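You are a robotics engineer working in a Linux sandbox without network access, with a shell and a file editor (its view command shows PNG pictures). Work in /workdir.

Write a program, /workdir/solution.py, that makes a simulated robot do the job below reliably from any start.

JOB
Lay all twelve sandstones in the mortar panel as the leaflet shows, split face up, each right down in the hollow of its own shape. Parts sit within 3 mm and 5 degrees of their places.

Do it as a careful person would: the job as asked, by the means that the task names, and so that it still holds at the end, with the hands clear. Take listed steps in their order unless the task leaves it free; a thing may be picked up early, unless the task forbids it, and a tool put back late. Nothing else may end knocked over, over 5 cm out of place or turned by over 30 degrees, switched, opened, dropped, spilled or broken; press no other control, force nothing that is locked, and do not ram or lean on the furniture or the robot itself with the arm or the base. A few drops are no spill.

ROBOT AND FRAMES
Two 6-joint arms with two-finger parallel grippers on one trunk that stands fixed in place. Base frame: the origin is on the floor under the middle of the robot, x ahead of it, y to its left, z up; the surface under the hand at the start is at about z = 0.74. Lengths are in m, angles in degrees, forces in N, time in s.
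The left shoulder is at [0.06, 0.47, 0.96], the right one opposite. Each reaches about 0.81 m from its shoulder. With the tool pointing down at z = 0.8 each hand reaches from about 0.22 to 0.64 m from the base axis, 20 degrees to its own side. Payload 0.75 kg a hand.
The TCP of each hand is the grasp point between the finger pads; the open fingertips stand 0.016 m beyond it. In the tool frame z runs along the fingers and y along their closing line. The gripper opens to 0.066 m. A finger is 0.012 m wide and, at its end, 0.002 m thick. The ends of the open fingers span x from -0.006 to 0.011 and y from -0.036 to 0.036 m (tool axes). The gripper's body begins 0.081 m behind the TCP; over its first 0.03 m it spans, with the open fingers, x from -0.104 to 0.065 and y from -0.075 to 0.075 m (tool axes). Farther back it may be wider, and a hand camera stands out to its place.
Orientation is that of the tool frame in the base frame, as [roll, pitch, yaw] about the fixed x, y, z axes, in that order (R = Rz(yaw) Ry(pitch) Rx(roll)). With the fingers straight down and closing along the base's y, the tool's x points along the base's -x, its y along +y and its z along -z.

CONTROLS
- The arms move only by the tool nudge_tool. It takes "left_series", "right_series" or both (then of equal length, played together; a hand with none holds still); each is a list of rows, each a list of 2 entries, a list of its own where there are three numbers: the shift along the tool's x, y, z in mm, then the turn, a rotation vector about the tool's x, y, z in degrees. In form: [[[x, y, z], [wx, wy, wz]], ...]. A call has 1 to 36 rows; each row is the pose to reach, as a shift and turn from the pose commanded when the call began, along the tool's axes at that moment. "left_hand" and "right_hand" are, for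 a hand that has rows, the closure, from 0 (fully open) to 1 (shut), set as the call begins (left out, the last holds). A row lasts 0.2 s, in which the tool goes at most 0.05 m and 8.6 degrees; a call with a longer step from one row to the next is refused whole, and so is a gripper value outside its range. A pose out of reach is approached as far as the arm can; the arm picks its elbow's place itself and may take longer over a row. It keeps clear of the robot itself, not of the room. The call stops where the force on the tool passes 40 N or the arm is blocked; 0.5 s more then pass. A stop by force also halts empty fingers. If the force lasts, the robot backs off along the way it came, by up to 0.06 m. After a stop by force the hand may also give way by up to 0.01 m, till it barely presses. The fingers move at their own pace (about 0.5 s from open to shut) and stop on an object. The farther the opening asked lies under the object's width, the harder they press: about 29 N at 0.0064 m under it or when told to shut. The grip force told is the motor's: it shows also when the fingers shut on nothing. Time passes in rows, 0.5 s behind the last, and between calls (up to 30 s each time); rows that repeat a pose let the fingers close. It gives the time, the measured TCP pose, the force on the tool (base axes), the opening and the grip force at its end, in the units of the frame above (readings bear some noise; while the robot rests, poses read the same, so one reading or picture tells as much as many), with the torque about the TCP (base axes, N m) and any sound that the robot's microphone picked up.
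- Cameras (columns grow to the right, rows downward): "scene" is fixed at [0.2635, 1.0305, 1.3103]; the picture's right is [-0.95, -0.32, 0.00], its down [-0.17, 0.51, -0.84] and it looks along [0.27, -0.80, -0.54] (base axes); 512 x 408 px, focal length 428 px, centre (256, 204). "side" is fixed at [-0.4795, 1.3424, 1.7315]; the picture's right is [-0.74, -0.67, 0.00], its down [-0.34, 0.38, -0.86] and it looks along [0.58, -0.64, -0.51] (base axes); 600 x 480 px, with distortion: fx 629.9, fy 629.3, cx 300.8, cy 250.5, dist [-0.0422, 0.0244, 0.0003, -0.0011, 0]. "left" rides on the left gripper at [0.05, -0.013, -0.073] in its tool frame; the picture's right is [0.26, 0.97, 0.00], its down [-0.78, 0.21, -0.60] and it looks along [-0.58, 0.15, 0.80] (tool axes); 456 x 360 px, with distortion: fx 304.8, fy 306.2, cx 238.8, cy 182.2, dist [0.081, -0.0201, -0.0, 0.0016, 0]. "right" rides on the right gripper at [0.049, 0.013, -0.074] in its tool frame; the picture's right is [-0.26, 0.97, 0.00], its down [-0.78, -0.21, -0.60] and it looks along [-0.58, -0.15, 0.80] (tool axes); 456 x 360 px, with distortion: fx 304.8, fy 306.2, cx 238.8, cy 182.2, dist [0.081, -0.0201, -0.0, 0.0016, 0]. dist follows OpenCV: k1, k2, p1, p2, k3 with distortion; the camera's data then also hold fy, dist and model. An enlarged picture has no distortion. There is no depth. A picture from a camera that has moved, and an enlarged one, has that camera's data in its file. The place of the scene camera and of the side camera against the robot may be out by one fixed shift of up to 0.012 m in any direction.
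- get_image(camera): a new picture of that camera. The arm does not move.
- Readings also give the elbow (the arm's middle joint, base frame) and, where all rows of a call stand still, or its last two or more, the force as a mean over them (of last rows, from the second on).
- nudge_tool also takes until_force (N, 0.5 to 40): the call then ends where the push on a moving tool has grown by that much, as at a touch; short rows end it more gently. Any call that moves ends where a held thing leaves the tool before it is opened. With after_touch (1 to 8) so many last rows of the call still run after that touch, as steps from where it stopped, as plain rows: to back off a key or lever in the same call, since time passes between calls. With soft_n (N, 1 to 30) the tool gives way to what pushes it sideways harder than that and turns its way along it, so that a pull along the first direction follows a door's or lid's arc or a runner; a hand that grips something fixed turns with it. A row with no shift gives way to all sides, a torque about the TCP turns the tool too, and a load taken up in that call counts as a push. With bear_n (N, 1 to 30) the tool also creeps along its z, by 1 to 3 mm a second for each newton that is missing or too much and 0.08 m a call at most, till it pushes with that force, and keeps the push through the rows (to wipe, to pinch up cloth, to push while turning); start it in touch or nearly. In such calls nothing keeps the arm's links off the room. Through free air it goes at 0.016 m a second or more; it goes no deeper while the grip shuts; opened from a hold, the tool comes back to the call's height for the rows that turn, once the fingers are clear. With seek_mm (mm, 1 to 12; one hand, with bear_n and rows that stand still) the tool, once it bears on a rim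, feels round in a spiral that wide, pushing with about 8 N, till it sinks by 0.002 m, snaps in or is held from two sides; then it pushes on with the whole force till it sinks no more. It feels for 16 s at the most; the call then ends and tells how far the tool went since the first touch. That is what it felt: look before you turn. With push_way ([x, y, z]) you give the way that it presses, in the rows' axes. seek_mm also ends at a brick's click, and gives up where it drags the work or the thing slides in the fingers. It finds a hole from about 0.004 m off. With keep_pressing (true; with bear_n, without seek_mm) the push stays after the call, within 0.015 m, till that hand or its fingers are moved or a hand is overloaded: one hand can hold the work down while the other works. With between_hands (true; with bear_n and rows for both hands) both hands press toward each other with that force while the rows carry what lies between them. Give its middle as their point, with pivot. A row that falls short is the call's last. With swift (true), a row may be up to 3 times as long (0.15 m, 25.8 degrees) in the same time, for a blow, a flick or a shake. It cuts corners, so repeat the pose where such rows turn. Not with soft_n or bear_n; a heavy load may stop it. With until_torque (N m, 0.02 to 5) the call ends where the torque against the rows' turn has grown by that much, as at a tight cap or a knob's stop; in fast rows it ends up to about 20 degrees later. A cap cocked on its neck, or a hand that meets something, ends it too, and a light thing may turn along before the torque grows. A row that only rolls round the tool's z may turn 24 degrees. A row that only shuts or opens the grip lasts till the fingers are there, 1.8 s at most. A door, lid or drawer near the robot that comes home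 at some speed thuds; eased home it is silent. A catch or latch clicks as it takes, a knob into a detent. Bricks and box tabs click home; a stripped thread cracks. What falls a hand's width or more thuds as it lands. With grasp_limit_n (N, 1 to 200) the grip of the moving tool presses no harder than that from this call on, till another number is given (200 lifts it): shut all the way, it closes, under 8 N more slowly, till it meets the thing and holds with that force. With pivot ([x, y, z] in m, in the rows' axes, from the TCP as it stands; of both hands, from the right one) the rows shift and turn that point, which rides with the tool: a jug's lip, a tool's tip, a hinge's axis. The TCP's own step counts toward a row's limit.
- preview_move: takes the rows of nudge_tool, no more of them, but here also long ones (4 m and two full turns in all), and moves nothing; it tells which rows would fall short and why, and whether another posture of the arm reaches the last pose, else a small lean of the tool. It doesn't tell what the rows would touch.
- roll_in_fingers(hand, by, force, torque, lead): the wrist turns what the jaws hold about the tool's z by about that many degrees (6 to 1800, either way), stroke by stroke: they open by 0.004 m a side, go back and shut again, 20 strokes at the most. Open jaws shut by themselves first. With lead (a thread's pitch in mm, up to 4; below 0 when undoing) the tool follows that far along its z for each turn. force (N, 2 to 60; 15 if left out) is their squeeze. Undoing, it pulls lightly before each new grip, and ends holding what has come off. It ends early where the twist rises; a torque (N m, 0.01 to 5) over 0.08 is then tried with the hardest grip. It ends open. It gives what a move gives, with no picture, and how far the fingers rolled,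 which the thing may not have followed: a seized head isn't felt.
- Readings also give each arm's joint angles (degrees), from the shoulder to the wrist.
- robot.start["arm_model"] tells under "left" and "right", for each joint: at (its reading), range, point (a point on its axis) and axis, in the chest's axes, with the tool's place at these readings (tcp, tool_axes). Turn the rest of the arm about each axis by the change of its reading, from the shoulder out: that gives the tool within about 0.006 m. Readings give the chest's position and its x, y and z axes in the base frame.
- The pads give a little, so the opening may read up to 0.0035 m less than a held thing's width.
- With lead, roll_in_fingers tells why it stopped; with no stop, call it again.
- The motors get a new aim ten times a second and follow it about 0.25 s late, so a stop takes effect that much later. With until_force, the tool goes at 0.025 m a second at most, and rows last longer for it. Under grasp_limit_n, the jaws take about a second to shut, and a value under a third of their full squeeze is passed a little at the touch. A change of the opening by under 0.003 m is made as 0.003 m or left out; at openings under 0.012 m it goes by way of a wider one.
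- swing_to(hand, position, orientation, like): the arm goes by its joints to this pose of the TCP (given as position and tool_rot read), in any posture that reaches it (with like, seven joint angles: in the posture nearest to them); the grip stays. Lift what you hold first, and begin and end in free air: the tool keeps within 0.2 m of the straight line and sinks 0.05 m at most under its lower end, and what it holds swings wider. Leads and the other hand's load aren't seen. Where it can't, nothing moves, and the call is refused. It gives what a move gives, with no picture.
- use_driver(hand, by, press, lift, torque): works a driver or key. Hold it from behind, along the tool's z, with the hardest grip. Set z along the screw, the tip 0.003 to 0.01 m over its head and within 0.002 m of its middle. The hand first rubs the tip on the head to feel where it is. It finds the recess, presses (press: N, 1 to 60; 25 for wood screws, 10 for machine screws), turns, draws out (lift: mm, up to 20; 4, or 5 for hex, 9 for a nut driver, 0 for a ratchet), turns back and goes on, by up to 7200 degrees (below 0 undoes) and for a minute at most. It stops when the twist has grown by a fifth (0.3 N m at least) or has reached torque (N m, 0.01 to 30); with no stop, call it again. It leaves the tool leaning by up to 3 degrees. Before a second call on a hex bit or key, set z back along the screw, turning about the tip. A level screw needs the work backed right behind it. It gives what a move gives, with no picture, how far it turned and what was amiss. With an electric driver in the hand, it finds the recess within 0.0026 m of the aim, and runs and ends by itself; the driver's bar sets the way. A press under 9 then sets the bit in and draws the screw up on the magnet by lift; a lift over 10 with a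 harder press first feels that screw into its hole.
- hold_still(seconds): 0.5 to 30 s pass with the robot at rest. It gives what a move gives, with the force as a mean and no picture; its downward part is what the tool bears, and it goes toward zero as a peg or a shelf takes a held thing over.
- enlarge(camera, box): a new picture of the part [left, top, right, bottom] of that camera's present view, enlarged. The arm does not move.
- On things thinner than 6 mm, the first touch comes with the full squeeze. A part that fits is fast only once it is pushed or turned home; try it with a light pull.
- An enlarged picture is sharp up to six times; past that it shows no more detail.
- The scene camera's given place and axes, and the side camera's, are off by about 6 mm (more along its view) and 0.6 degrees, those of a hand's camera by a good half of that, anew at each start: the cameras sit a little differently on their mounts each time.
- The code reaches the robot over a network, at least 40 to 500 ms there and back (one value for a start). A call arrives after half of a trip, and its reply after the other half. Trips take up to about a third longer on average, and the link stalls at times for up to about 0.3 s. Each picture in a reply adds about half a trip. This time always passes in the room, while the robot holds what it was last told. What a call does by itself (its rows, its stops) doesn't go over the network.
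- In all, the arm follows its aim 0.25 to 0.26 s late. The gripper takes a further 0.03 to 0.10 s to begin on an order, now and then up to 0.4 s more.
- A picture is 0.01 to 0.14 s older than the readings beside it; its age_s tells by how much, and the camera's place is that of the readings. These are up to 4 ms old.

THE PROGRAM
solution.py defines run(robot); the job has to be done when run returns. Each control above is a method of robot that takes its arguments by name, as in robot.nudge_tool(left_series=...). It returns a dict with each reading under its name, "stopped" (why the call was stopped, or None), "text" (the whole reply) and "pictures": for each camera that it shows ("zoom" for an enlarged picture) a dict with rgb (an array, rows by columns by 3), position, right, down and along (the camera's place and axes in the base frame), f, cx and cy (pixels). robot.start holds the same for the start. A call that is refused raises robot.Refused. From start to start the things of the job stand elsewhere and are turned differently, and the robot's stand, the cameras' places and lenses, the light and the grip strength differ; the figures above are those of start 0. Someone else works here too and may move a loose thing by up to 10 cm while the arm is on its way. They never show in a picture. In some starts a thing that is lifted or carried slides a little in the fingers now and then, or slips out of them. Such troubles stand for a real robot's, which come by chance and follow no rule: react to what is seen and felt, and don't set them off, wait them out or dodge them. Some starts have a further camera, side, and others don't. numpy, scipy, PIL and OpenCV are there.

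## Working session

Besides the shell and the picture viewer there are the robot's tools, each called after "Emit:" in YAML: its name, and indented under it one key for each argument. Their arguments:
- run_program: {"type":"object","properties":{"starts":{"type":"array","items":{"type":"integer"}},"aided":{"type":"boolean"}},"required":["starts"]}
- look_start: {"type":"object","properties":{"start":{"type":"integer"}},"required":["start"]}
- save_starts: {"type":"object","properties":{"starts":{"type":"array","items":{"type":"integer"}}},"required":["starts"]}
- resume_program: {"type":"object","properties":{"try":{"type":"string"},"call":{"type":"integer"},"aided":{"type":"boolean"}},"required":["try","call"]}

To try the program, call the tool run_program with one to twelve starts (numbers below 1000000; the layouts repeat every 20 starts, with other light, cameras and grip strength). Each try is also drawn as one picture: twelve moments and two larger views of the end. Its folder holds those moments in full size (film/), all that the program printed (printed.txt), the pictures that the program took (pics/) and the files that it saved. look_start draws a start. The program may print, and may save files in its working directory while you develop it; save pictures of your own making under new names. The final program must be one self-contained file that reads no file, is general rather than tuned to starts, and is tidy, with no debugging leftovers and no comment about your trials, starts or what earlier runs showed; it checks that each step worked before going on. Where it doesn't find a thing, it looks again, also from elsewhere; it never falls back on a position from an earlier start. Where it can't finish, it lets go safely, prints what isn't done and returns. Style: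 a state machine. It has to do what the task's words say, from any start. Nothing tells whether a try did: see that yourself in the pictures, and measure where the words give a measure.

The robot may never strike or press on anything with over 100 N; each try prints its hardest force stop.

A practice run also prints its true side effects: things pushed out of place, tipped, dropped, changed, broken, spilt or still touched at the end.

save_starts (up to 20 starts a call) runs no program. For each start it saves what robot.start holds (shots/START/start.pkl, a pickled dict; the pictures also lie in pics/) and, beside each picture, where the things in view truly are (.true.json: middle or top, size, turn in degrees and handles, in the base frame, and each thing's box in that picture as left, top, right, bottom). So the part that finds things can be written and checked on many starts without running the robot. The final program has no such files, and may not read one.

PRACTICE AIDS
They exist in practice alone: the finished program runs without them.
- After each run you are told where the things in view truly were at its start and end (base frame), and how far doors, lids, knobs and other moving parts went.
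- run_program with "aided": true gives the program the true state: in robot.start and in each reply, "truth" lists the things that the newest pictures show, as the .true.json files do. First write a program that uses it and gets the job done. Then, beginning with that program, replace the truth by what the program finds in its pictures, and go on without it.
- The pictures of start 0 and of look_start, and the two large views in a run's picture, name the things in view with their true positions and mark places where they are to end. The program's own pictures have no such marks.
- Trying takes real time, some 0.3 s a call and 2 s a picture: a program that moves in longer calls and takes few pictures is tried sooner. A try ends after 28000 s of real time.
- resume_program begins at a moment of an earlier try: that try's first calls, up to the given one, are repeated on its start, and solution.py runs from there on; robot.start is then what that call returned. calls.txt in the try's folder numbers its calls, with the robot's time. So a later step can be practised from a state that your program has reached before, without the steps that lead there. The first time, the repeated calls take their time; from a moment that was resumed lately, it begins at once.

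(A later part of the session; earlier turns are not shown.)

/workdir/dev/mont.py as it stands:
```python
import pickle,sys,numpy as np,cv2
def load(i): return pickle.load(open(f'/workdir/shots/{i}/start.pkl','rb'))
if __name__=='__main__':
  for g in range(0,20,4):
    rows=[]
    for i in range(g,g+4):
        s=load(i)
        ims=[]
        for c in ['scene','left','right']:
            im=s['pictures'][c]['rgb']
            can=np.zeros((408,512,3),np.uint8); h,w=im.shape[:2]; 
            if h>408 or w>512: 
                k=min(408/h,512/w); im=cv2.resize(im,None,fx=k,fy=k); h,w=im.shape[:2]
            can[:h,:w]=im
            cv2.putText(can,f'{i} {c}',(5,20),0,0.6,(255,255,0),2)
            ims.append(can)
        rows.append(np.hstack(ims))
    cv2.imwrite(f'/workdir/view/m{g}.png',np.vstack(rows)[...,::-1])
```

View /workdir/view/m0.png

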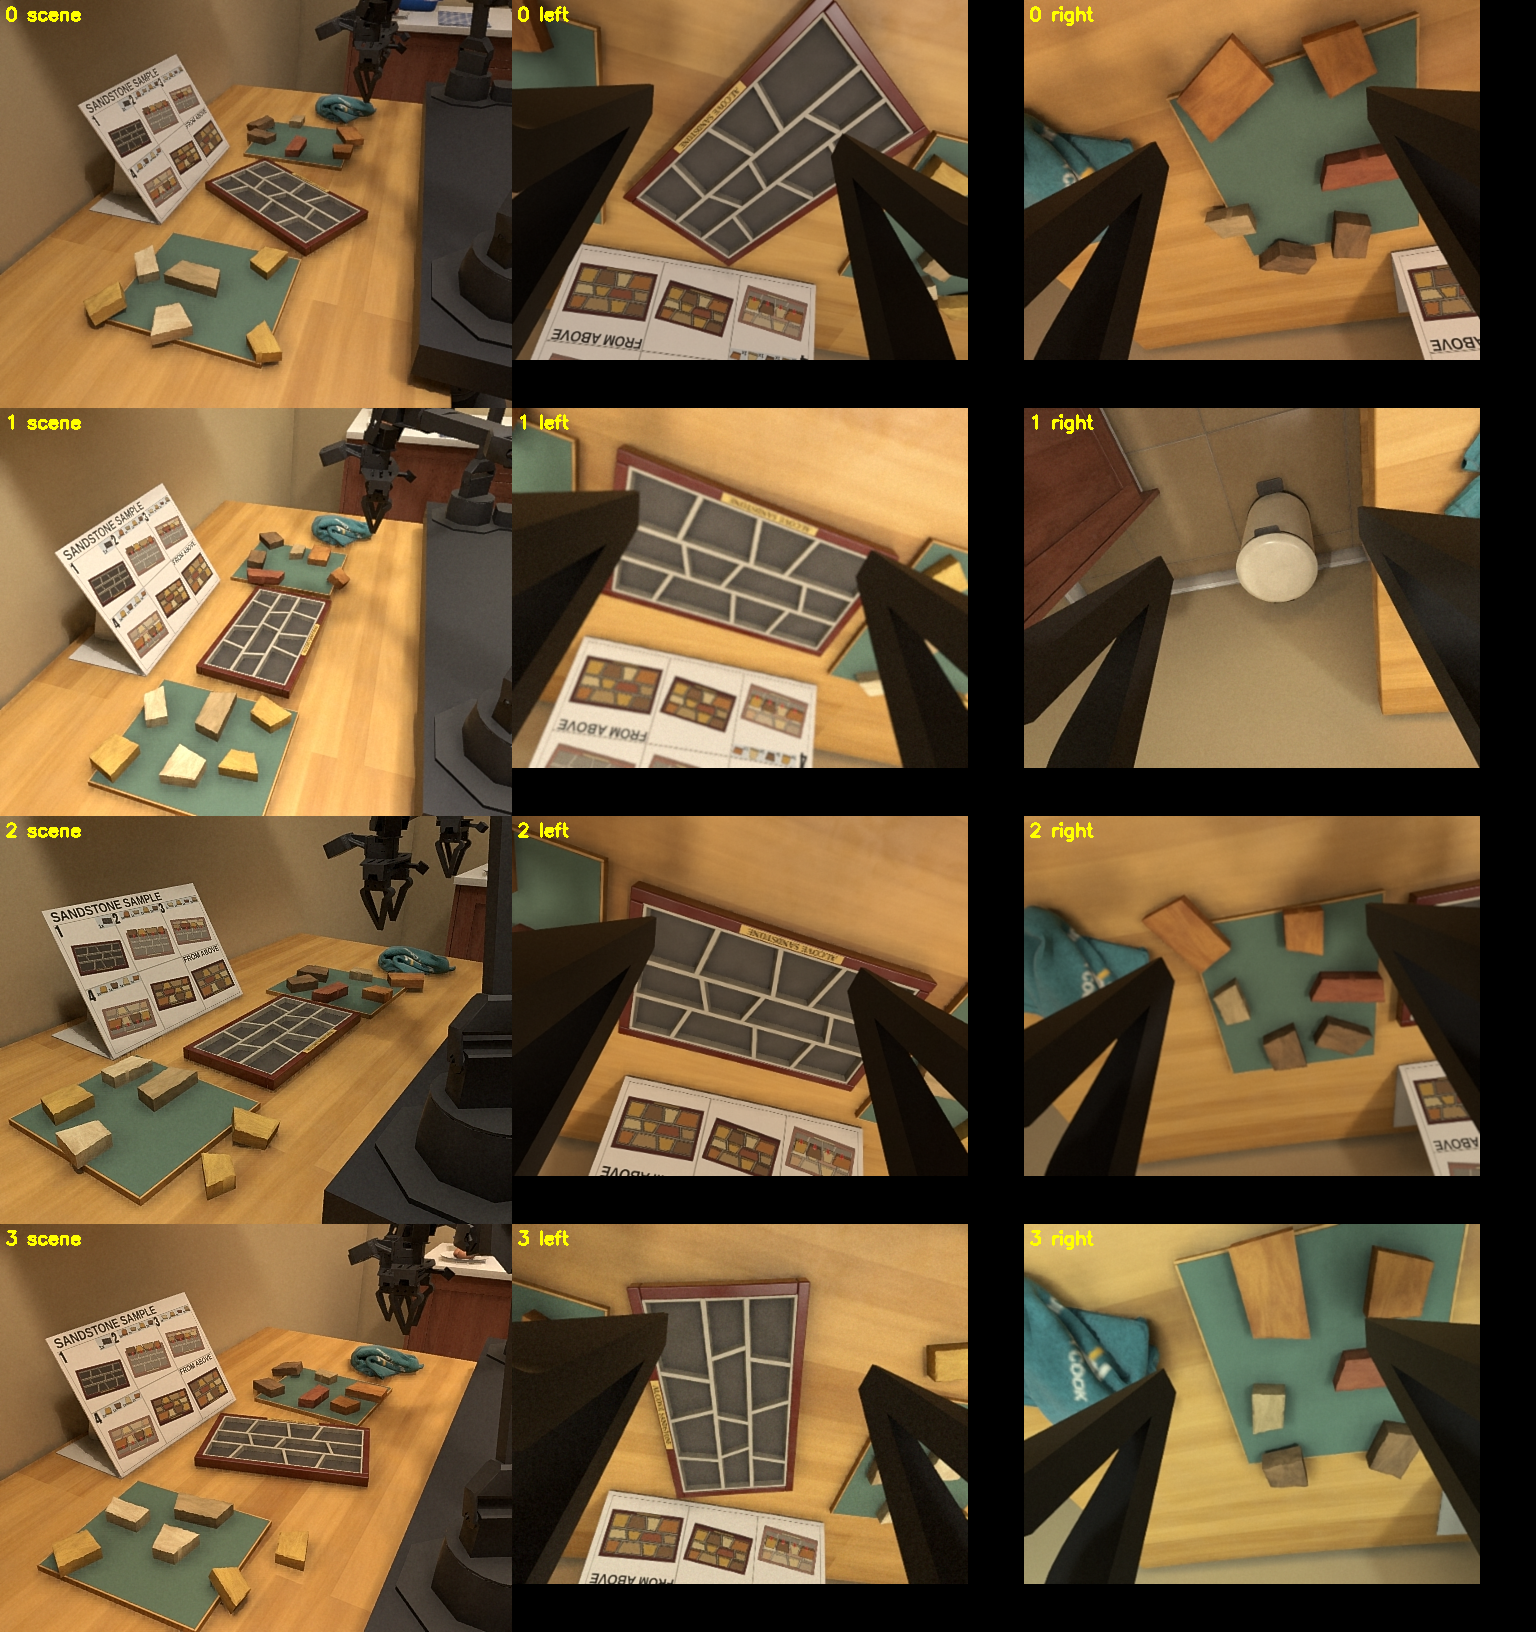

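```bash
cd /workdir; python3 - <<'E'
import sys; sys.path.insert(0,'dev')
from mont import *
rows=[]
ims=[]
for i in range(4,20):
    s=load(i); im=s['pictures']['scene']['rgb'].copy()
    im=cv2.resize(im,(410,326),interpolation=cv2.INTER_AREA)
    cv2.putText(im,f'{i}',(5,20),0,0.6,(255,255,0),2); ims.append(im)
cv2.imwrite('view/sc.png',np.vstack([np.hstack(ims[k:k+4]) for k in range(0,16,4)])[...,::-1])
E
grep -v sandstone view/truth.txt | grep -v shirt | sed -e "s/{.*side.*}/S/" -e "s/{.*}/-/"; grep sandstone view/truth.txt | awk '$NF!=0' | wc -l; grep sandstone view/truth.txt | awk '{print $NF}' | sort -n | uniq -c
```

```text
0 S [0.3257, 0.1375, 1.0207] [0.3223, -0.1434, 0.9968] [179.0, -0.8, 179.9] [-0.0, -0.0, 0.9601] [0.2635 1.0305 1.3103]
    mortar panel [0.483, 0.192, 0.753] [0.352, 0.205, 0.026] -30.0 0
    second stone board [0.518, -0.145, 0.746] [0.256, 0.286, 0.012] -90.0 0
1 S [0.3199, 0.1516, 1.0447] [0.31, -0.7333, 1.0654] [179.1, -0.7, 179.8] [0.0, 0.0001, 0.96] [0.2773 1.0032 1.3752]
    mortar panel [0.504, 0.186, 0.753] [0.352, 0.205, 0.026] -94.0 0
2 S [0.3308, 0.1239, 1.0045] [0.3062, -0.1766, 1.0593] [179.0, -0.8, 179.9] [0.0, 0.0002, 0.96] [0.013  0.9654 1.1852]
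    mortar panel [0.5, 0.18, 0.753] [0.352, 0.205, 0.026] -90.0 0
    second stone board [0.53, -0.155, 0.746] [0.256, 0.286, 0.012] -90.0 0
3 S [0.2735, 0.0944, 1.0524] [0.3733, -0.1865, 0.9889] [179.0, -0.7, 179.9] [-0.0, 0.0001, 0.9598] [0.1086 0.9945 1.3084]
    mortar panel [0.486, 0.139, 0.753] [0.352, 0.205, 0.026] 17.0 0
    second stone board [0.517, -0.167, 0.746] [0.256, 0.286, 0.012] -93.0 0
4 S [0.279, 0.078, 1.0835] [0.3972, -0.2466, 1.0015] [179.0, -0.6, 179.8] [0.0, -0.0001, 0.96] [0.1992 1.0697 1.1027]
    mortar panel [0.5, 0.115, 0.753] [0.352, 0.205, 0.026] 173.0 0
    second stone board [0.53, -0.155, 0.746] [0.256, 0.286, 0.012] -90.0 0
5 S [0.2727, 0.0985, 1.0679] [0.3338, -0.1131, 1.0063] [178.9, -0.7, 179.9] [0.0, 0.0001, 0.96] [-0.0616  1.2891  1.1079]
    mortar panel [0.48, 0.217, 0.753] [0.352, 0.205, 0.026] 174.0 0
    second stone board [0.542, -0.14, 0.746] [0.256, 0.286, 0.012] -87.0 0
6 S [0.3313, 0.1236, 0.9991] [0.4064, -0.2795, 1.0087] [178.9, -0.8, 179.9] [-0.0001, -0.0, 0.96] [0.1722 0.9838 1.1909]
    mortar panel [0.5, 0.13, 0.753] [0.352, 0.205, 0.026] -90.0 0
    second stone board [0.53, -0.205, 0.746] [0.256, 0.286, 0.012] -90.0 0
7 S [0.3427, 0.086, 1.0127] [0.3047, -0.1801, 1.0702] [178.9, -0.8, 179.7] [0.0, -0.0002, 0.96] [ 0.1613 -0.7758  1.0683]
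    mortar panel [0.504, 0.138, 0.753] [0.352, 0.205, 0.026] -87.0 0
    second stone board [0.53, -0.205, 0.746] [0.256, 0.286, 0.012] -90.0 0
8 S [0.3414, 0.0884, 0.9827] [0.4086, -0.2601, 1.0189] [178.9, -0.7, 179.8] [0.0, -0.0001, 0.9601] [ 0.1113 -0.7228  1.1524]
    mortar panel [0.501, 0.055, 0.753] [0.352, 0.205, 0.026] -178.0 0
    second stone board [0.53, -0.205, 0.746] [0.256, 0.286, 0.012] -90.0 0
9 S [0.3292, 0.1309, 1.0264] [0.3684, -0.1952, 0.9901] [179.0, -0.7, 179.8] [0.0002, -0.0001, 0.96] [-0.0422  0.9005  1.226 ]
    mortar panel [0.5, 0.18, 0.753] [0.352, 0.205, 0.026] -90.0 0
    second stone board [0.523, -0.158, 0.746] [0.256, 0.286, 0.012] -84.0 0
10 S [0.2634, 0.122, 1.0832] [0.2665, -0.1125, 1.066] [179.1, -0.6, 179.7] [0.0, 0.0, 0.96] [0.0227 0.8605 1.2742]
    mortar panel [0.491, 0.19, 0.753] [0.352, 0.205, 0.026] -5.0 0
    second stone board [0.53, -0.155, 0.746] [0.256, 0.286, 0.012] -90.0 0
11 S [0.3314, 0.1231, 0.994] [0.3202, -0.1497, 1.0397] [178.9, -0.8, 179.8] [0.0001, -0.0001, 0.9599] [ 0.2299 -0.7836  1.0806]
    mortar panel [0.475, 0.21, 0.753] [0.352, 0.205, 0.026] -5.0 0
    second stone board [0.52, -0.153, 0.746] [0.256, 0.286, 0.012] -87.0 0
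12 S [0.3461, 0.0691, 0.9858] [0.3604, -0.2113, 1.0549] [178.9, -0.8, 179.7] [-0.0001, 0.0001, 0.96] [0.1612 1.0188 1.0754]
    mortar panel [0.455, 0.135, 0.753] [0.352, 0.205, 0.026] -159.0 0
    second stone board [0.538, -0.209, 0.746] [0.256, 0.286, 0.012] -88.0 0
13 S [0.2667, 0.1134, 1.0803] [0.3331, -0.1159, 1.0428] [178.9, -0.6, 179.8] [0.0002, -0.0001, 0.9602] [0.0384 1.0199 1.1089]
    mortar panel [0.474, 0.217, 0.753] [0.352, 0.205, 0.026] -20.0 0
    second stone board [0.53, -0.146, 0.746] [0.256, 0.286, 0.012] -87.0 0
14 S [0.3452, 0.0744, 1.0032] [0.342, -0.2404, 1.0796] [179.0, -0.7, 179.9] [-0.0001, -0.0, 0.9599] [-0.0067  0.9368  1.0915]
    mortar panel [0.5, 0.13, 0.753] [0.352, 0.205, 0.026] -90.0 0
    second stone board [0.523, -0.198, 0.746] [0.256, 0.286, 0.012] -89.0 0
15 S [0.2709, 0.1024, 1.0763] [0.4022, -0.2704, 1.0536] [179.0, -0.6, 179.8] [0.0, -0.0002, 0.9602] [ 0.2014 -0.7236  1.1937]
    mortar panel [0.501, 0.139, 0.753] [0.352, 0.205, 0.026] -93.0 0
    second stone board [0.532, -0.192, 0.746] [0.256, 0.286, 0.012] -92.0 0
16 S [0.3168, 0.1581, 1.0249] [0.3287, -0.1291, 1.0522] [179.2, -0.8, 179.9] [-0.0, -0.0001, 0.9601] [0.0171 0.9535 1.2629]
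    mortar panel [0.503, 0.18, 0.753] [0.352, 0.205, 0.026] -92.0 0
    second stone board [0.53, -0.155, 0.746] [0.256, 0.286, 0.012] -90.0 0
17 S [0.3227, 0.1454, 1.0028] [0.3109, -0.1681, 1.0776] [179.1, -0.8, 179.7] [-0.0001, -0.0, 0.96] [0.0727 1.0045 1.1935]
    mortar panel [0.5, 0.18, 0.753] [0.352, 0.205, 0.026] -90.0 0
    second stone board [0.53, -0.155, 0.746] [0.256, 0.286, 0.012] -90.0 0
18 S [0.4171, 0.2533, 0.9792] [0.2713, -0.1002, 1.0625] [179.3, -1.0, 179.8] [-0.0001, 0.0001, 0.9599] [0.1014 1.5003 1.4253]
    mortar panel [0.457, 0.282, 0.753] [0.352, 0.205, 0.026] -30.0 0
    second stone board [0.53, -0.055, 0.746] [0.256, 0.286, 0.012] -90.0 0
19 S [0.2702, 0.1033, 1.0668] [0.3121, -0.1665, 1.0704] [179.0, -0.6, 179.8] [-0.0001, 0.0001, 0.96] [0.0228 0.925  1.1715]
    mortar panel [0.493, 0.133, 0.753] [0.352, 0.205, 0.026] 10.0 0
    second stone board [0.53, -0.205, 0.746] [0.256, 0.286, 0.012] -90.0 0
32
    209 0
      3 12
      2 13
      1 14
      3 15
      7 16
      7 17
      3 18
      1 19
      1 21
      1 22
      1 24
      1 26
      1 32
```

View /workdir/view/sc.png

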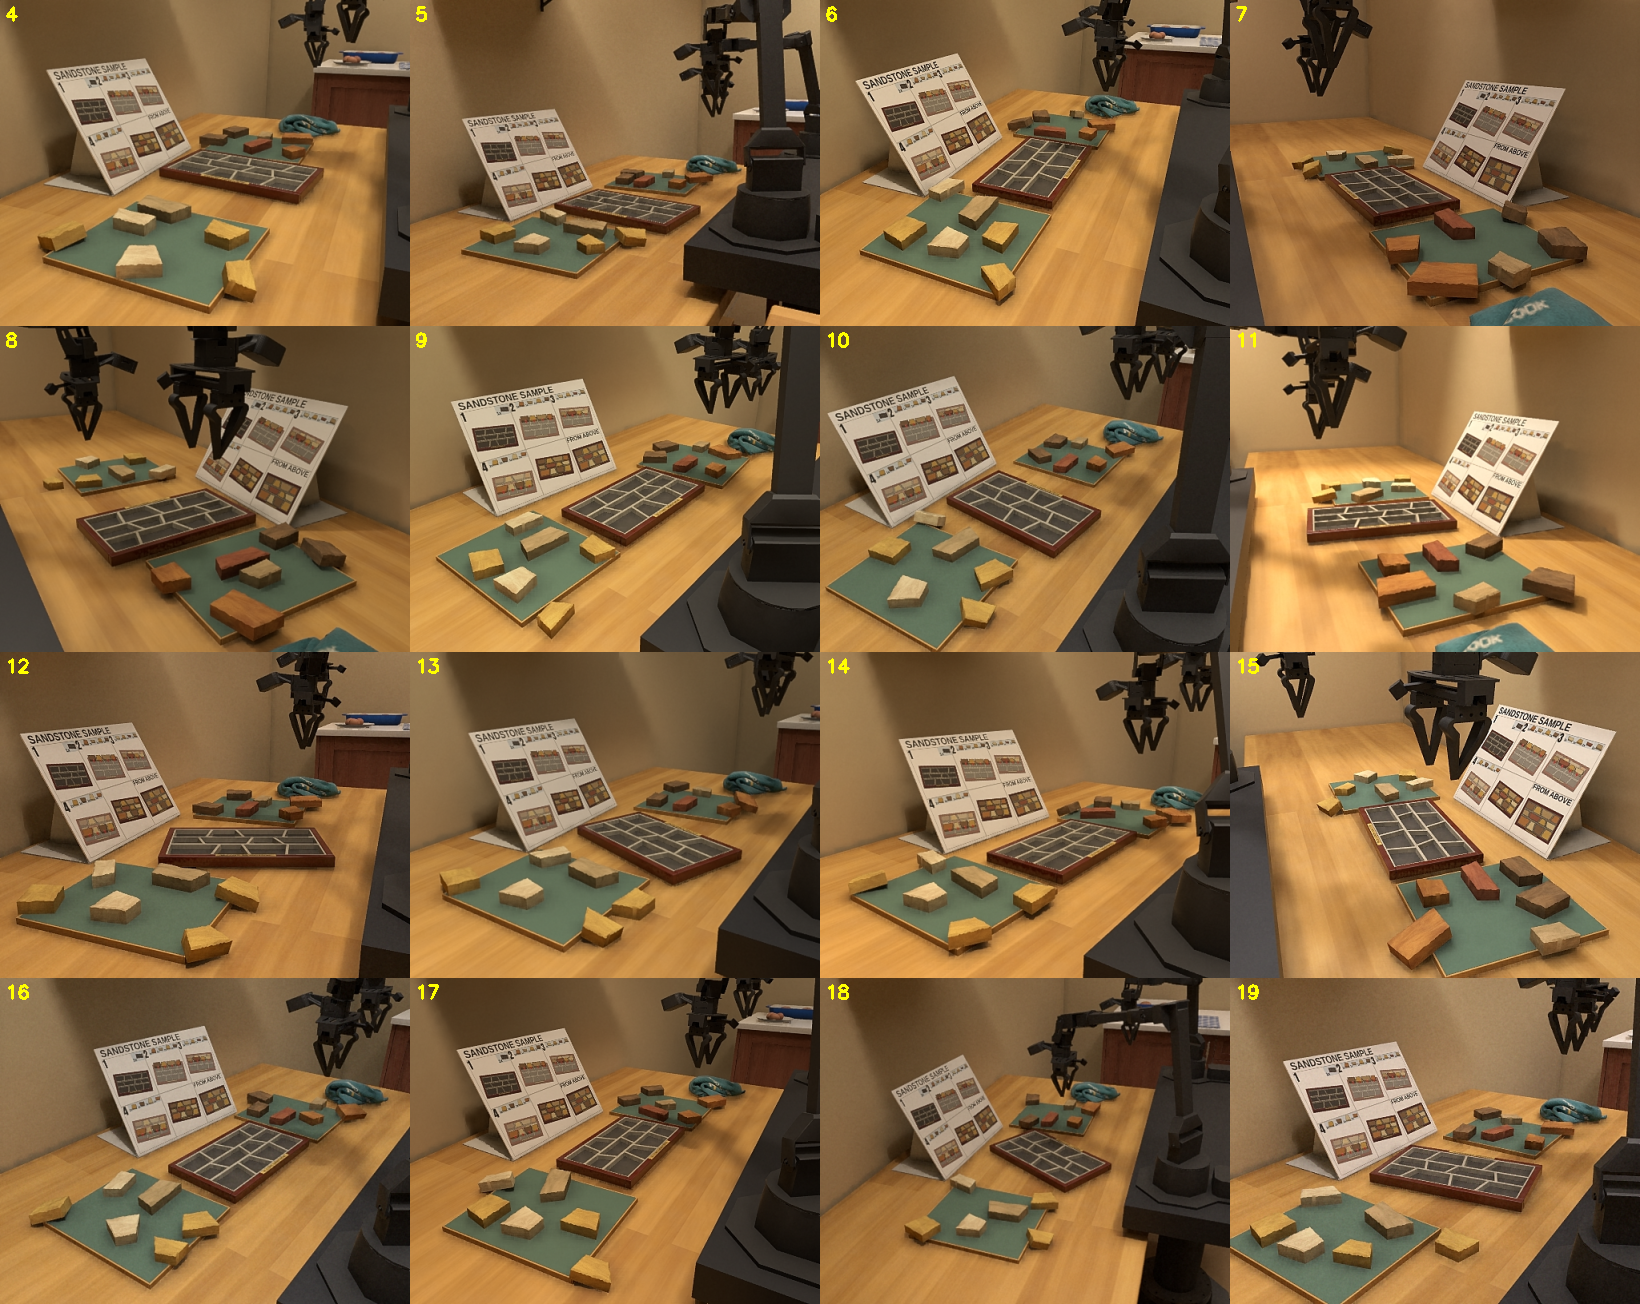

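```bash
cd /workdir; cat > solution.py <<'E'
import numpy as np, time
def show(r):
    print({k:(v if k not in('pictures','text') else '') for k,v in r.items()})
    print(r['text'])
    for c,p in r.get('pictures',{}).items(): print('  PIC',c,{a:(b if a!='rgb' else b.shape) for a,b in p.items()})
def run(robot):
    print(dir(robot))
    show(robot.enlarge(camera='scene',box=[30,60,250,250]))
    show(robot.enlarge(camera='scene',box=[40,70,150,160]))
    show(robot.enlarge(camera='scene',box=[110,65,220,155]))
    show(robot.enlarge(camera='left',box=[0,0,456,360]))
    show(robot.enlarge(camera='left',box=[80,260,200,360]))
    show(robot.enlarge(camera='right',box=[100,40,380,280]))
    show(robot.get_image(camera='left'))
    show(robot.nudge_tool(left_series=[[[-10*(i+1),0,0],[0,-3*(i+1),0]] for i in range(10)]))
    show(robot.enlarge(camera='left',box=[0,0,456,360]))
    show(robot.preview_move(left_series=[[[-300,0,0],[0,0,0]]]))
    show(robot.hold_still(seconds=1))
    show(robot.nudge_tool(left_series=[[[0,0,0],[0,6*(i+1),0]] for i in range(10)]))
    show(robot.enlarge(camera='left',box=[0,0,456,360]))
E
```

```text
(no output)
```

Emit:
run_program:
  starts: [2]

```text
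start 2: the program ran to its end; ended at 7 s after 13 calls; force stops 0; side effects: none; picture: runs/002_start2/film.png
truly, at the start (base frame, m): mortar panel middle [0.5, 0.18, 0.753], turned -90.0 degrees; orange sandstone middle [0.392, -0.276, 0.764], turned -149.0 degrees; cream sandstone middle [0.519, 0.637, 0.764], turned 167.0 degrees; brown sandstone middle [0.616, -0.181, 0.765], turned 9.0 degrees; yellow sandstone middle [0.623, 0.597, 0.764], turned -95.0 degrees; beige sandstone middle [0.506, -0.247, 0.764], turned -171.0 degrees; red sandstone middle [0.511, -0.075, 0.765], turned -101.0 degrees; yellow sandstone middle [0.34, 0.572, 0.752], turned 137.0 degrees; cream sandstone middle [0.624, 0.472, 0.764], turned 85.0 degrees; brown sandstone middle [0.605, -0.086, 0.765], turned 60.0 degrees; yellow sandstone middle [0.355, 0.476, 0.758], turned 23.0 degrees; beige sandstone middle [0.532, 0.472, 0.764], turned 92.0 degrees; orange sandstone middle [0.417, -0.132, 0.765], turned 177.0 degrees; second stone board middle [0.53, -0.155, 0.746], turned -90.0 degrees; teal t-shirt middle [0.445, -0.448, 0.762], its own corners (two of the hem, then the upper outer ends) [[0.469, -0.498, 0.743], [0.439, -0.444, 0.742], [0.507, -0.415, 0.741], [0.33, -0.492, 0.741]], the middle of its top edge [0.41, -0.402, 0.742], 22% lying open
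truly, at the end (base frame, m): mortar panel middle [0.5, 0.18, 0.753], turned -90.0 degrees; orange sandstone middle [0.392, -0.276, 0.764], turned -149.0 degrees; cream sandstone middle [0.519, 0.637, 0.764], turned 167.0 degrees; brown sandstone middle [0.616, -0.181, 0.765], turned 9.0 degrees; yellow sandstone middle [0.623, 0.597, 0.764], turned -95.0 degrees; beige sandstone middle [0.506, -0.247, 0.764], turned -171.0 degrees; red sandstone middle [0.511, -0.075, 0.765], turned -101.0 degrees; yellow sandstone middle [0.34, 0.572, 0.752], turned 137.0 degrees; cream sandstone middle [0.624, 0.472, 0.764], turned 85.0 degrees; brown sandstone middle [0.605, -0.086, 0.765], turned 60.0 degrees; yellow sandstone middle [0.355, 0.476, 0.758], turned 23.0 degrees; beige sandstone middle [0.532, 0.472, 0.764], turned 92.0 degrees; orange sandstone middle [0.417, -0.132, 0.765], turned 177.0 degrees; second stone board middle [0.53, -0.155, 0.746], turned -90.0 degrees; sandstone leaflet middle [0.804, 0.229, 0.873], turned -89.0 degrees; teal t-shirt middle [0.445, -0.448, 0.762], its own corners (two of the hem, then the upper outer ends) [[0.469, -0.498, 0.743], [0.439, -0.444, 0.742], [0.507, -0.415, 0.741], [0.33, -0.492, 0.741]], the middle of its top edge [0.41, -0.402, 0.742], 22% lying open
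3, 92.3, 49.9]
right_elbow: [0.1158, -0.4029, 1.2531]
chest position: [0.0, 0.0002, 0.96]
chest axes: [[1.0, 0.0, 0.0], [0.0, 1.0, 0.0], [0.0, 0.0, 1.0]]
{'stopped': None, 'text': '', 't': 7.2, 'left_position': [0.4305, 0.1228, 0.9966], 'left_tool_rot': [178.3, -19.7, -179.4], 'left_contact_force': [2.9, -3.1, 0.4], 'left_ft_torque': [0.05, -0.03, 0.04], 'left_opening': 0.0661, 'left_grasp_force': 0.1, 'left_joint angles': [38.8, 54.4, 0.0, 16.4, 13.5, 124.9, 45.3], 'left_elbow': [0.277, 0.2951, 1.0862], 'left hand out of reach, approached as far as the arm can': 'row 9 (row 9: joint 5 at its end (1 is at the shoulder); short by 0.001 m and 6.0 degrees)', 'right_position': [0.3059, -0.1765, 1.0594], 'right_tool_rot': [-179.3, -0.9, 180.0], 'right_contact_force': [-0.3, -0.3, 0.0], 'right_ft_torque': [0.04, -0.08, -0.04], 'right_opening': 0.0661, 'right_grasp_force': 0.1, 'right_joint angles': [49.9, 5.3, 0.0, 83.6, 0.3, 92.3, 49.9], 'right_elbow': [0.1158, -0.4029, 1.2531], "left joints allow a turn about the tool's z of": [220.0, -130.0], 'chest position': [0.0, 0.0002, 0.96], 'chest axes': [[1.0, 0.0, 0.0], [0.0, 1.0, 0.0], [0.0, 0.0, 1.0]], 'pictures': ''}
t: 7.2
left_position: [0.4305, 0.1228, 0.9966]
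left_tool_rot: [178.3, -19.7, -179.4]
left_contact_force: [2.9, -3.1, 0.4]
left_ft_torque: [0.05, -0.03, 0.04]
left_opening: 0.0661
left_grasp_force: 0.1
left_joint angles: [38.8, 54.4, 0.0, 16.4, 13.5, 124.9, 45.3]
left_elbow: [0.277, 0.2951, 1.0862]
left hand out of reach, approached as far as the arm can: row 9 (row 9: joint 5 at its end (1 is at the shoulder); short by 0.001 m and 6.0 degrees)
right_position: [0.3059, -0.1765, 1.0594]
right_tool_rot: [-179.3, -0.9, 180.0]
right_contact_force: [-0.3, -0.3, 0.0]
right_ft_torque: [0.04, -0.08, -0.04]
right_opening: 0.0661
right_grasp_force: 0.1
right_joint angles: [49.9, 5.3, 0.0, 83.6, 0.3, 92.3, 49.9]
right_elbow: [0.1158, -0.4029, 1.2531]
left joints allow a turn about the tool's z of: [220.0, -130.0]
chest position: [0.0, 0.0002, 0.96]
chest axes: [[1.0, 0.0, 0.0], [0.0, 1.0, 0.0], [0.0, 0.0, 1.0]]
{'stopped': None, 'text': '', '1.03 times; it has an f, cx and cy of its own': '', 'pictures': ''}
1.03 times; it has an f, cx and cy of its own
  PIC zoom {'position': array([0.4099, 0.1067, 1.0814]), 'right': array([-0.2412,  0.9636,  0.1152]), 'down': array([0.9318, 0.1967, 0.3051]), 'along': array([ 0.2714,  0.1809, -0.9453]), 'f': 313.4, 'cx': 237.1, 'cy': 181.9, 'age_s': 0.044, 'rgb': (360, 456, 3)}
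```

```bash
cd /workdir; ls -R runs/002_start2 | head -60; cat runs/002_start2/calls.txt; grep -v "^{" runs/002_start2/printed.txt | cut -c1-400 | head -120
```

```text
runs/002_start2:
calls.txt
film
film.png
pics
printed.txt
solution.py

runs/002_start2/film:
00_0s.png
01_0s.png
02_0s.png
03_7s.png
04_7s.png
05_7s.png
06_7s.png
07_7s.png
08_7s.png
09_7s.png
10_7s.png
11_7s.png

runs/002_start2/pics:
000_left.json
000_left.png
000_right.json
000_right.png
000_scene.json
000_scene.png
000_side.json
000_side.png
001_zoom.json
001_zoom.png
002_zoom.json
002_zoom.png
003_zoom.json
003_zoom.png
004_zoom.json
004_zoom.png
005_zoom.json
005_zoom.png
006_zoom.json
006_zoom.png
007_left.json
007_left.png
009_zoom.json
009_zoom.png
014_zoom.json
014_zoom.png
1 0.1 s enlarge
2 0.1 s enlarge
3 0.2 s enlarge
4 0.3 s enlarge
5 0.4 s enlarge
6 0.5 s enlarge
7 0.5 s get_image
8 3.1 s nudge_tool
9 3.2 s enlarge
10 3.2 s preview_move
11 4.8 s hold_still
12 7.2 s nudge_tool
13 7.2 s enlarge
['Refused', '__class__', '__delattr__', '__dict__', '__dir__', '__doc__', '__eq__', '__firstlineno__', '__format__', '__ge__', '__getattr__', '__getattribute__', '__getstate__', '__gt__', '__hash__', '__init__', '__init_subclass__', '__le__', '__lt__', '__module__', '__ne__', '__new__', '__reduce__', '__reduce_ex__', '__repr__', '__setattr__', '__sizeof__', '__static_attributes__', '__str__', '__s
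2.15 times; it has an f, cx and cy of its own
  PIC zoom {'position': array([0.013 , 0.9654, 1.1852]), 'right': array([-0.8203, -0.5719,  0.    ]), 'down': array([-0.2304,  0.3305, -0.9152]), 'along': array([ 0.5234, -0.7508, -0.4029]), 'f': 1058.8, 'cx': 505.1, 'cy': 309.2, 'age_s': 0.042, 'rgb': (408, 512, 3)}
4.53 times; it has an f, cx and cy of its own
  PIC zoom {'position': array([0.013 , 0.9654, 1.1852]), 'right': array([-0.8203, -0.5719,  0.    ]), 'down': array([-0.2304,  0.3305, -0.9152]), 'along': array([ 0.5234, -0.7508, -0.4029]), 'f': 2235.2, 'cx': 985.9, 'cy': 607.5, 'age_s': 0.033, 'rgb': (408, 512, 3)}
4.53 times; it has an f, cx and cy of its own
  PIC zoom {'position': array([0.013 , 0.9654, 1.1852]), 'right': array([-0.8203, -0.5719,  0.    ]), 'down': array([-0.2304,  0.3305, -0.9152]), 'along': array([ 0.5234, -0.7508, -0.4029]), 'f': 2235.2, 'cx': 668.5, 'cy': 630.1, 'age_s': 0.046, 'rgb': (408, 512, 3)}
1.03 times; it has an f, cx and cy of its own
  PIC zoom {'position': array([0.2831, 0.1092, 1.0792]), 'right': array([-0.2539,  0.9671,  0.0204]), 'down': array([0.7838, 0.1933, 0.5902]), 'along': array([ 0.5668,  0.1658, -0.8071]), 'f': 313.4, 'cx': 237.1, 'cy': 181.9, 'age_s': 0.046, 'rgb': (360, 456, 3)}
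3.71 times; it has an f, cx and cy of its own
  PIC zoom {'position': array([0.2831, 0.1092, 1.0792]), 'right': array([-0.2539,  0.9671,  0.02  ]), 'down': array([0.7837, 0.1935, 0.5903]), 'along': array([ 0.567 ,  0.1656, -0.807 ]), 'f': 1130.5, 'cx': 586.7, 'cy': -281.2, 'age_s': 0.026, 'rgb': (360, 456, 3)}
1.52 times; it has an f, cx and cy of its own
  PIC zoom {'position': array([ 0.2575, -0.1623,  1.1335]), 'right': array([ 0.256 ,  0.9665, -0.0149]), 'down': array([ 0.785 , -0.1989,  0.5867]), 'along': array([ 0.5641, -0.1619, -0.8097]), 'f': 464.8, 'cx': 226.6, 'cy': 212.3, 'age_s': 0.026, 'rgb': (360, 456, 3)}
taken
  PIC left {'position': array([0.2831, 0.1092, 1.0792]), 'right': array([-0.2539,  0.9671,  0.0198]), 'down': array([0.7836, 0.1936, 0.5904]), 'along': array([ 0.5671,  0.1654, -0.8069]), 'f': 304.8, 'cx': 238.8, 'cy': 182.2, 'fy': 306.2, 'dist': array([ 0.081 , -0.0201, -0.    ,  0.0016,  0.    ]), 'model': 'radial', 'age_s': 0.043, 'rgb': (360, 456, 3)}
t: 3.1
left_position: [0.4295, 0.1222, 1.0085]
left_tool_rot: [179.6, 29.1, 179.3]
left_contact_force: [0.5, -0.4, 2.3]
left_ft_torque: [0.02, 0.07, -0.04]
left_opening: 0.0661
left_grasp_force: 0.0
left_joint angles: [51.9, 17.2, 0.0, 81.7, -25.1, 64.6, 58.9]
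left_elbow: [0.15, 0.356, 1.2289]
right_position: [0.3058, -0.1765, 1.0593]
right_tool_rot: [-179.3, -0.9, 180.0]
right_contact_force: [-0.3, 0.1, -0.8]
right_ft_torque: [0.02, -0.07, -0.04]
right_opening: 0.0661
right_grasp_force: 0.0
right_joint angles: [49.9, 5.3, 0.0, 83.6, 0.3, 92.3, 49.9]
right_elbow: [0.1158, -0.4029, 1.2531]
left joints allow a turn about the tool's z of: [230.0, -110.0]
chest position: [0.0, 0.0002, 0.96]
chest axes: [[1.0, 0.0, 0.0], [0.0, 1.0, 0.0], [0.0, 0.0, 1.0]]
1.03 times; it has an f, cx and cy of its own
  PIC zoom {'position': array([0.3515, 0.1093, 1.0495]), 'right': array([-0.217 ,  0.9692, -0.1169]), 'down': array([0.3864, 0.1952, 0.9014]), 'along': array([ 0.8965,  0.1504, -0.4168]), 'f': 313.4, 'cx': 237.1, 'cy': 181.9, 'age_s': 0.035, 'rgb': (360, 456, 3)}
left hand would fall short: row 1 (row 1: the arm is stretched; short by 0.154 m and 0.0 degrees; no clear posture reaches the last pose from here)
t: 4.8
left_position: [0.4308, 0.1232, 1.008]
left_tool_rot: [179.3, 29.5, 179.4]
left_contact_force: [0.0, 0.6, 1.8]
left_mean force: [0.2, 0.07, 1.94]
left_ft_torque: [0.01, 0.07, -0.02]
left_opening: 0.0661
left_grasp_force: 0.0
left_joint angles: [51.9, 17.3, 0.0, 81.7, -25.7, 64.6, 59.2]
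left_elbow: [0.1499, 0.355, 1.229]
right_position: [0.3058, -0.1765, 1.0594]
right_tool_rot: [-179.3, -0.9, 180.0]
right_contact_force: [-1.5, -0.3, -1.0]
right_mean force: [-0.4, -0.68, -0.39]
right_ft_torque: [0.0, -0.06, -0.01]
right_opening: 0.0661
right_grasp_force: 0.0
right_joint angles: [49.9, 5.3, 0.0, 83.6, 0.3, 92.3, 49.9]
right_elbow: [0.1158, -0.4029, 1.2531]
chest position: [0.0, 0.0002, 0.96]
chest axes: [[1.0, 0.0, 0.0], [0.0, 1.0, 0.0], [0.0, 0.0, 1.0]]
t: 7.2
left_position: [0.4305, 0.1228, 0.9966]
left_tool_rot: [178.3, -19.7, -179.4]
left_contact_force: [2.9, -3.1, 0.4]
left_ft_torque: [0.05, -0.03, 0.04]
left_opening: 0.0661
left_grasp_force: 0.1
left_joint angles: [38.8, 54.4, 0.0, 16.4, 13.5, 124.9, 45.3]
left_elbow: [0.277, 0.2951, 1.0862]
left hand out of reach, approached as far as the arm can: row 9 (row 9: joint 5 at its end (1 is at the shoulder); short by 0.001 m and 6.0 degrees)
right_position: [0.3059, -0.1765, 1.0594]
right_tool_rot: [-179.3, -0.9, 180.0]
right_contact_force: [-0.3, -0.3, 0.0]
right_ft_torque: [0.04, -0.08, -0.04]
right_opening: 0.0661
right_grasp_force: 0.1
right_joint angles: [49.9, 5.3, 0.0, 83.6, 0.3, 92.3, 49.9]
right_elbow: [0.1158, -0.4029, 1.2531]
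left joints allow a turn about the tool's z of: [220.0, -130.0]
chest position: [0.0, 0.0002, 0.96]
chest axes: [[1.0, 0.0, 0.0], [0.0, 1.0, 0.0], [0.0, 0.0, 1.0]]
1.03 times; it has an f, cx and cy of its own
  PIC zoom {'position': array([0.4099, 0.1067, 1.0814]), 'right': array([-0.2412,  0.9636,  0.1152]), 'down': array([0.9318, 0.1967, 0.3051]), 'along': array([ 0.2714,  0.1809, -0.9453]), 'f': 313.4, 'cx': 237.1, 'cy': 181.9, 'age_s': 0.044, 'rgb': (360, 456, 3)}
```

View /workdir/runs/002_start2/film.png

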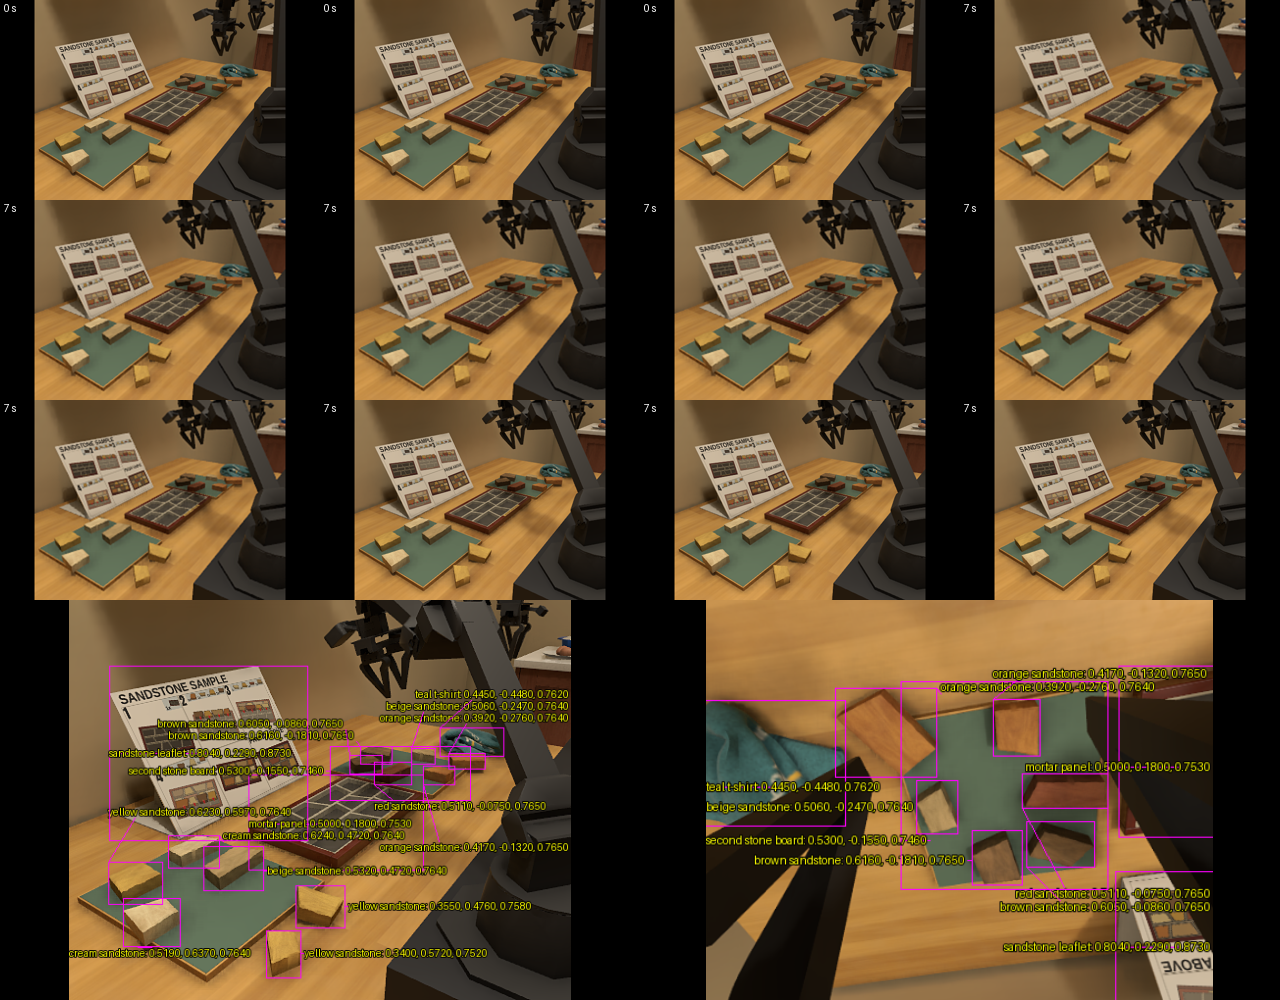

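```bash
cd /workdir; cat > dev/grid.py <<'E'
import sys,cv2,numpy as np
def grid(files,out,cols=3,scale=1.0,flip=False):
    ims=[]
    for f in files:
        im=cv2.imread(f) if isinstance(f,str) else f
        if scale!=1: im=cv2.resize(im,None,fx=scale,fy=scale,interpolation=cv2.INTER_CUBIC if scale>1 else cv2.INTER_AREA)
        if flip: im=im[::-1,::-1].copy()
        if isinstance(f,str): cv2.putText(im,f.split('/')[-1][:-4],(4,14),0,0.45,(0,255,255),1)
        ims.append(im)
    H=max(i.shape[0] for i in ims);W=max(i.shape[1] for i in ims)
    rows=(len(ims)+cols-1)//cols
    can=np.zeros((rows*H,cols*W,3),np.uint8)
    for k,im in enumerate(ims):
        can[(k//cols)*H:(k//cols)*H+im.shape[0],(k%cols)*W:(k%cols)*W+im.shape[1]]=im
    cv2.imwrite(out,can)
if __name__=='__main__':
    grid(sys.argv[4:],sys.argv[1],int(sys.argv[2]),float(sys.argv[3]))
E
python3 dev/grid.py view/a.png 3 1 runs/002_start2/pics/00[1-6]_zoom.png runs/002_start2/pics/007_left.png runs/002_start2/pics/009_zoom.png runs/002_start2/pics/014_zoom.png
```

```text
(no output)
```

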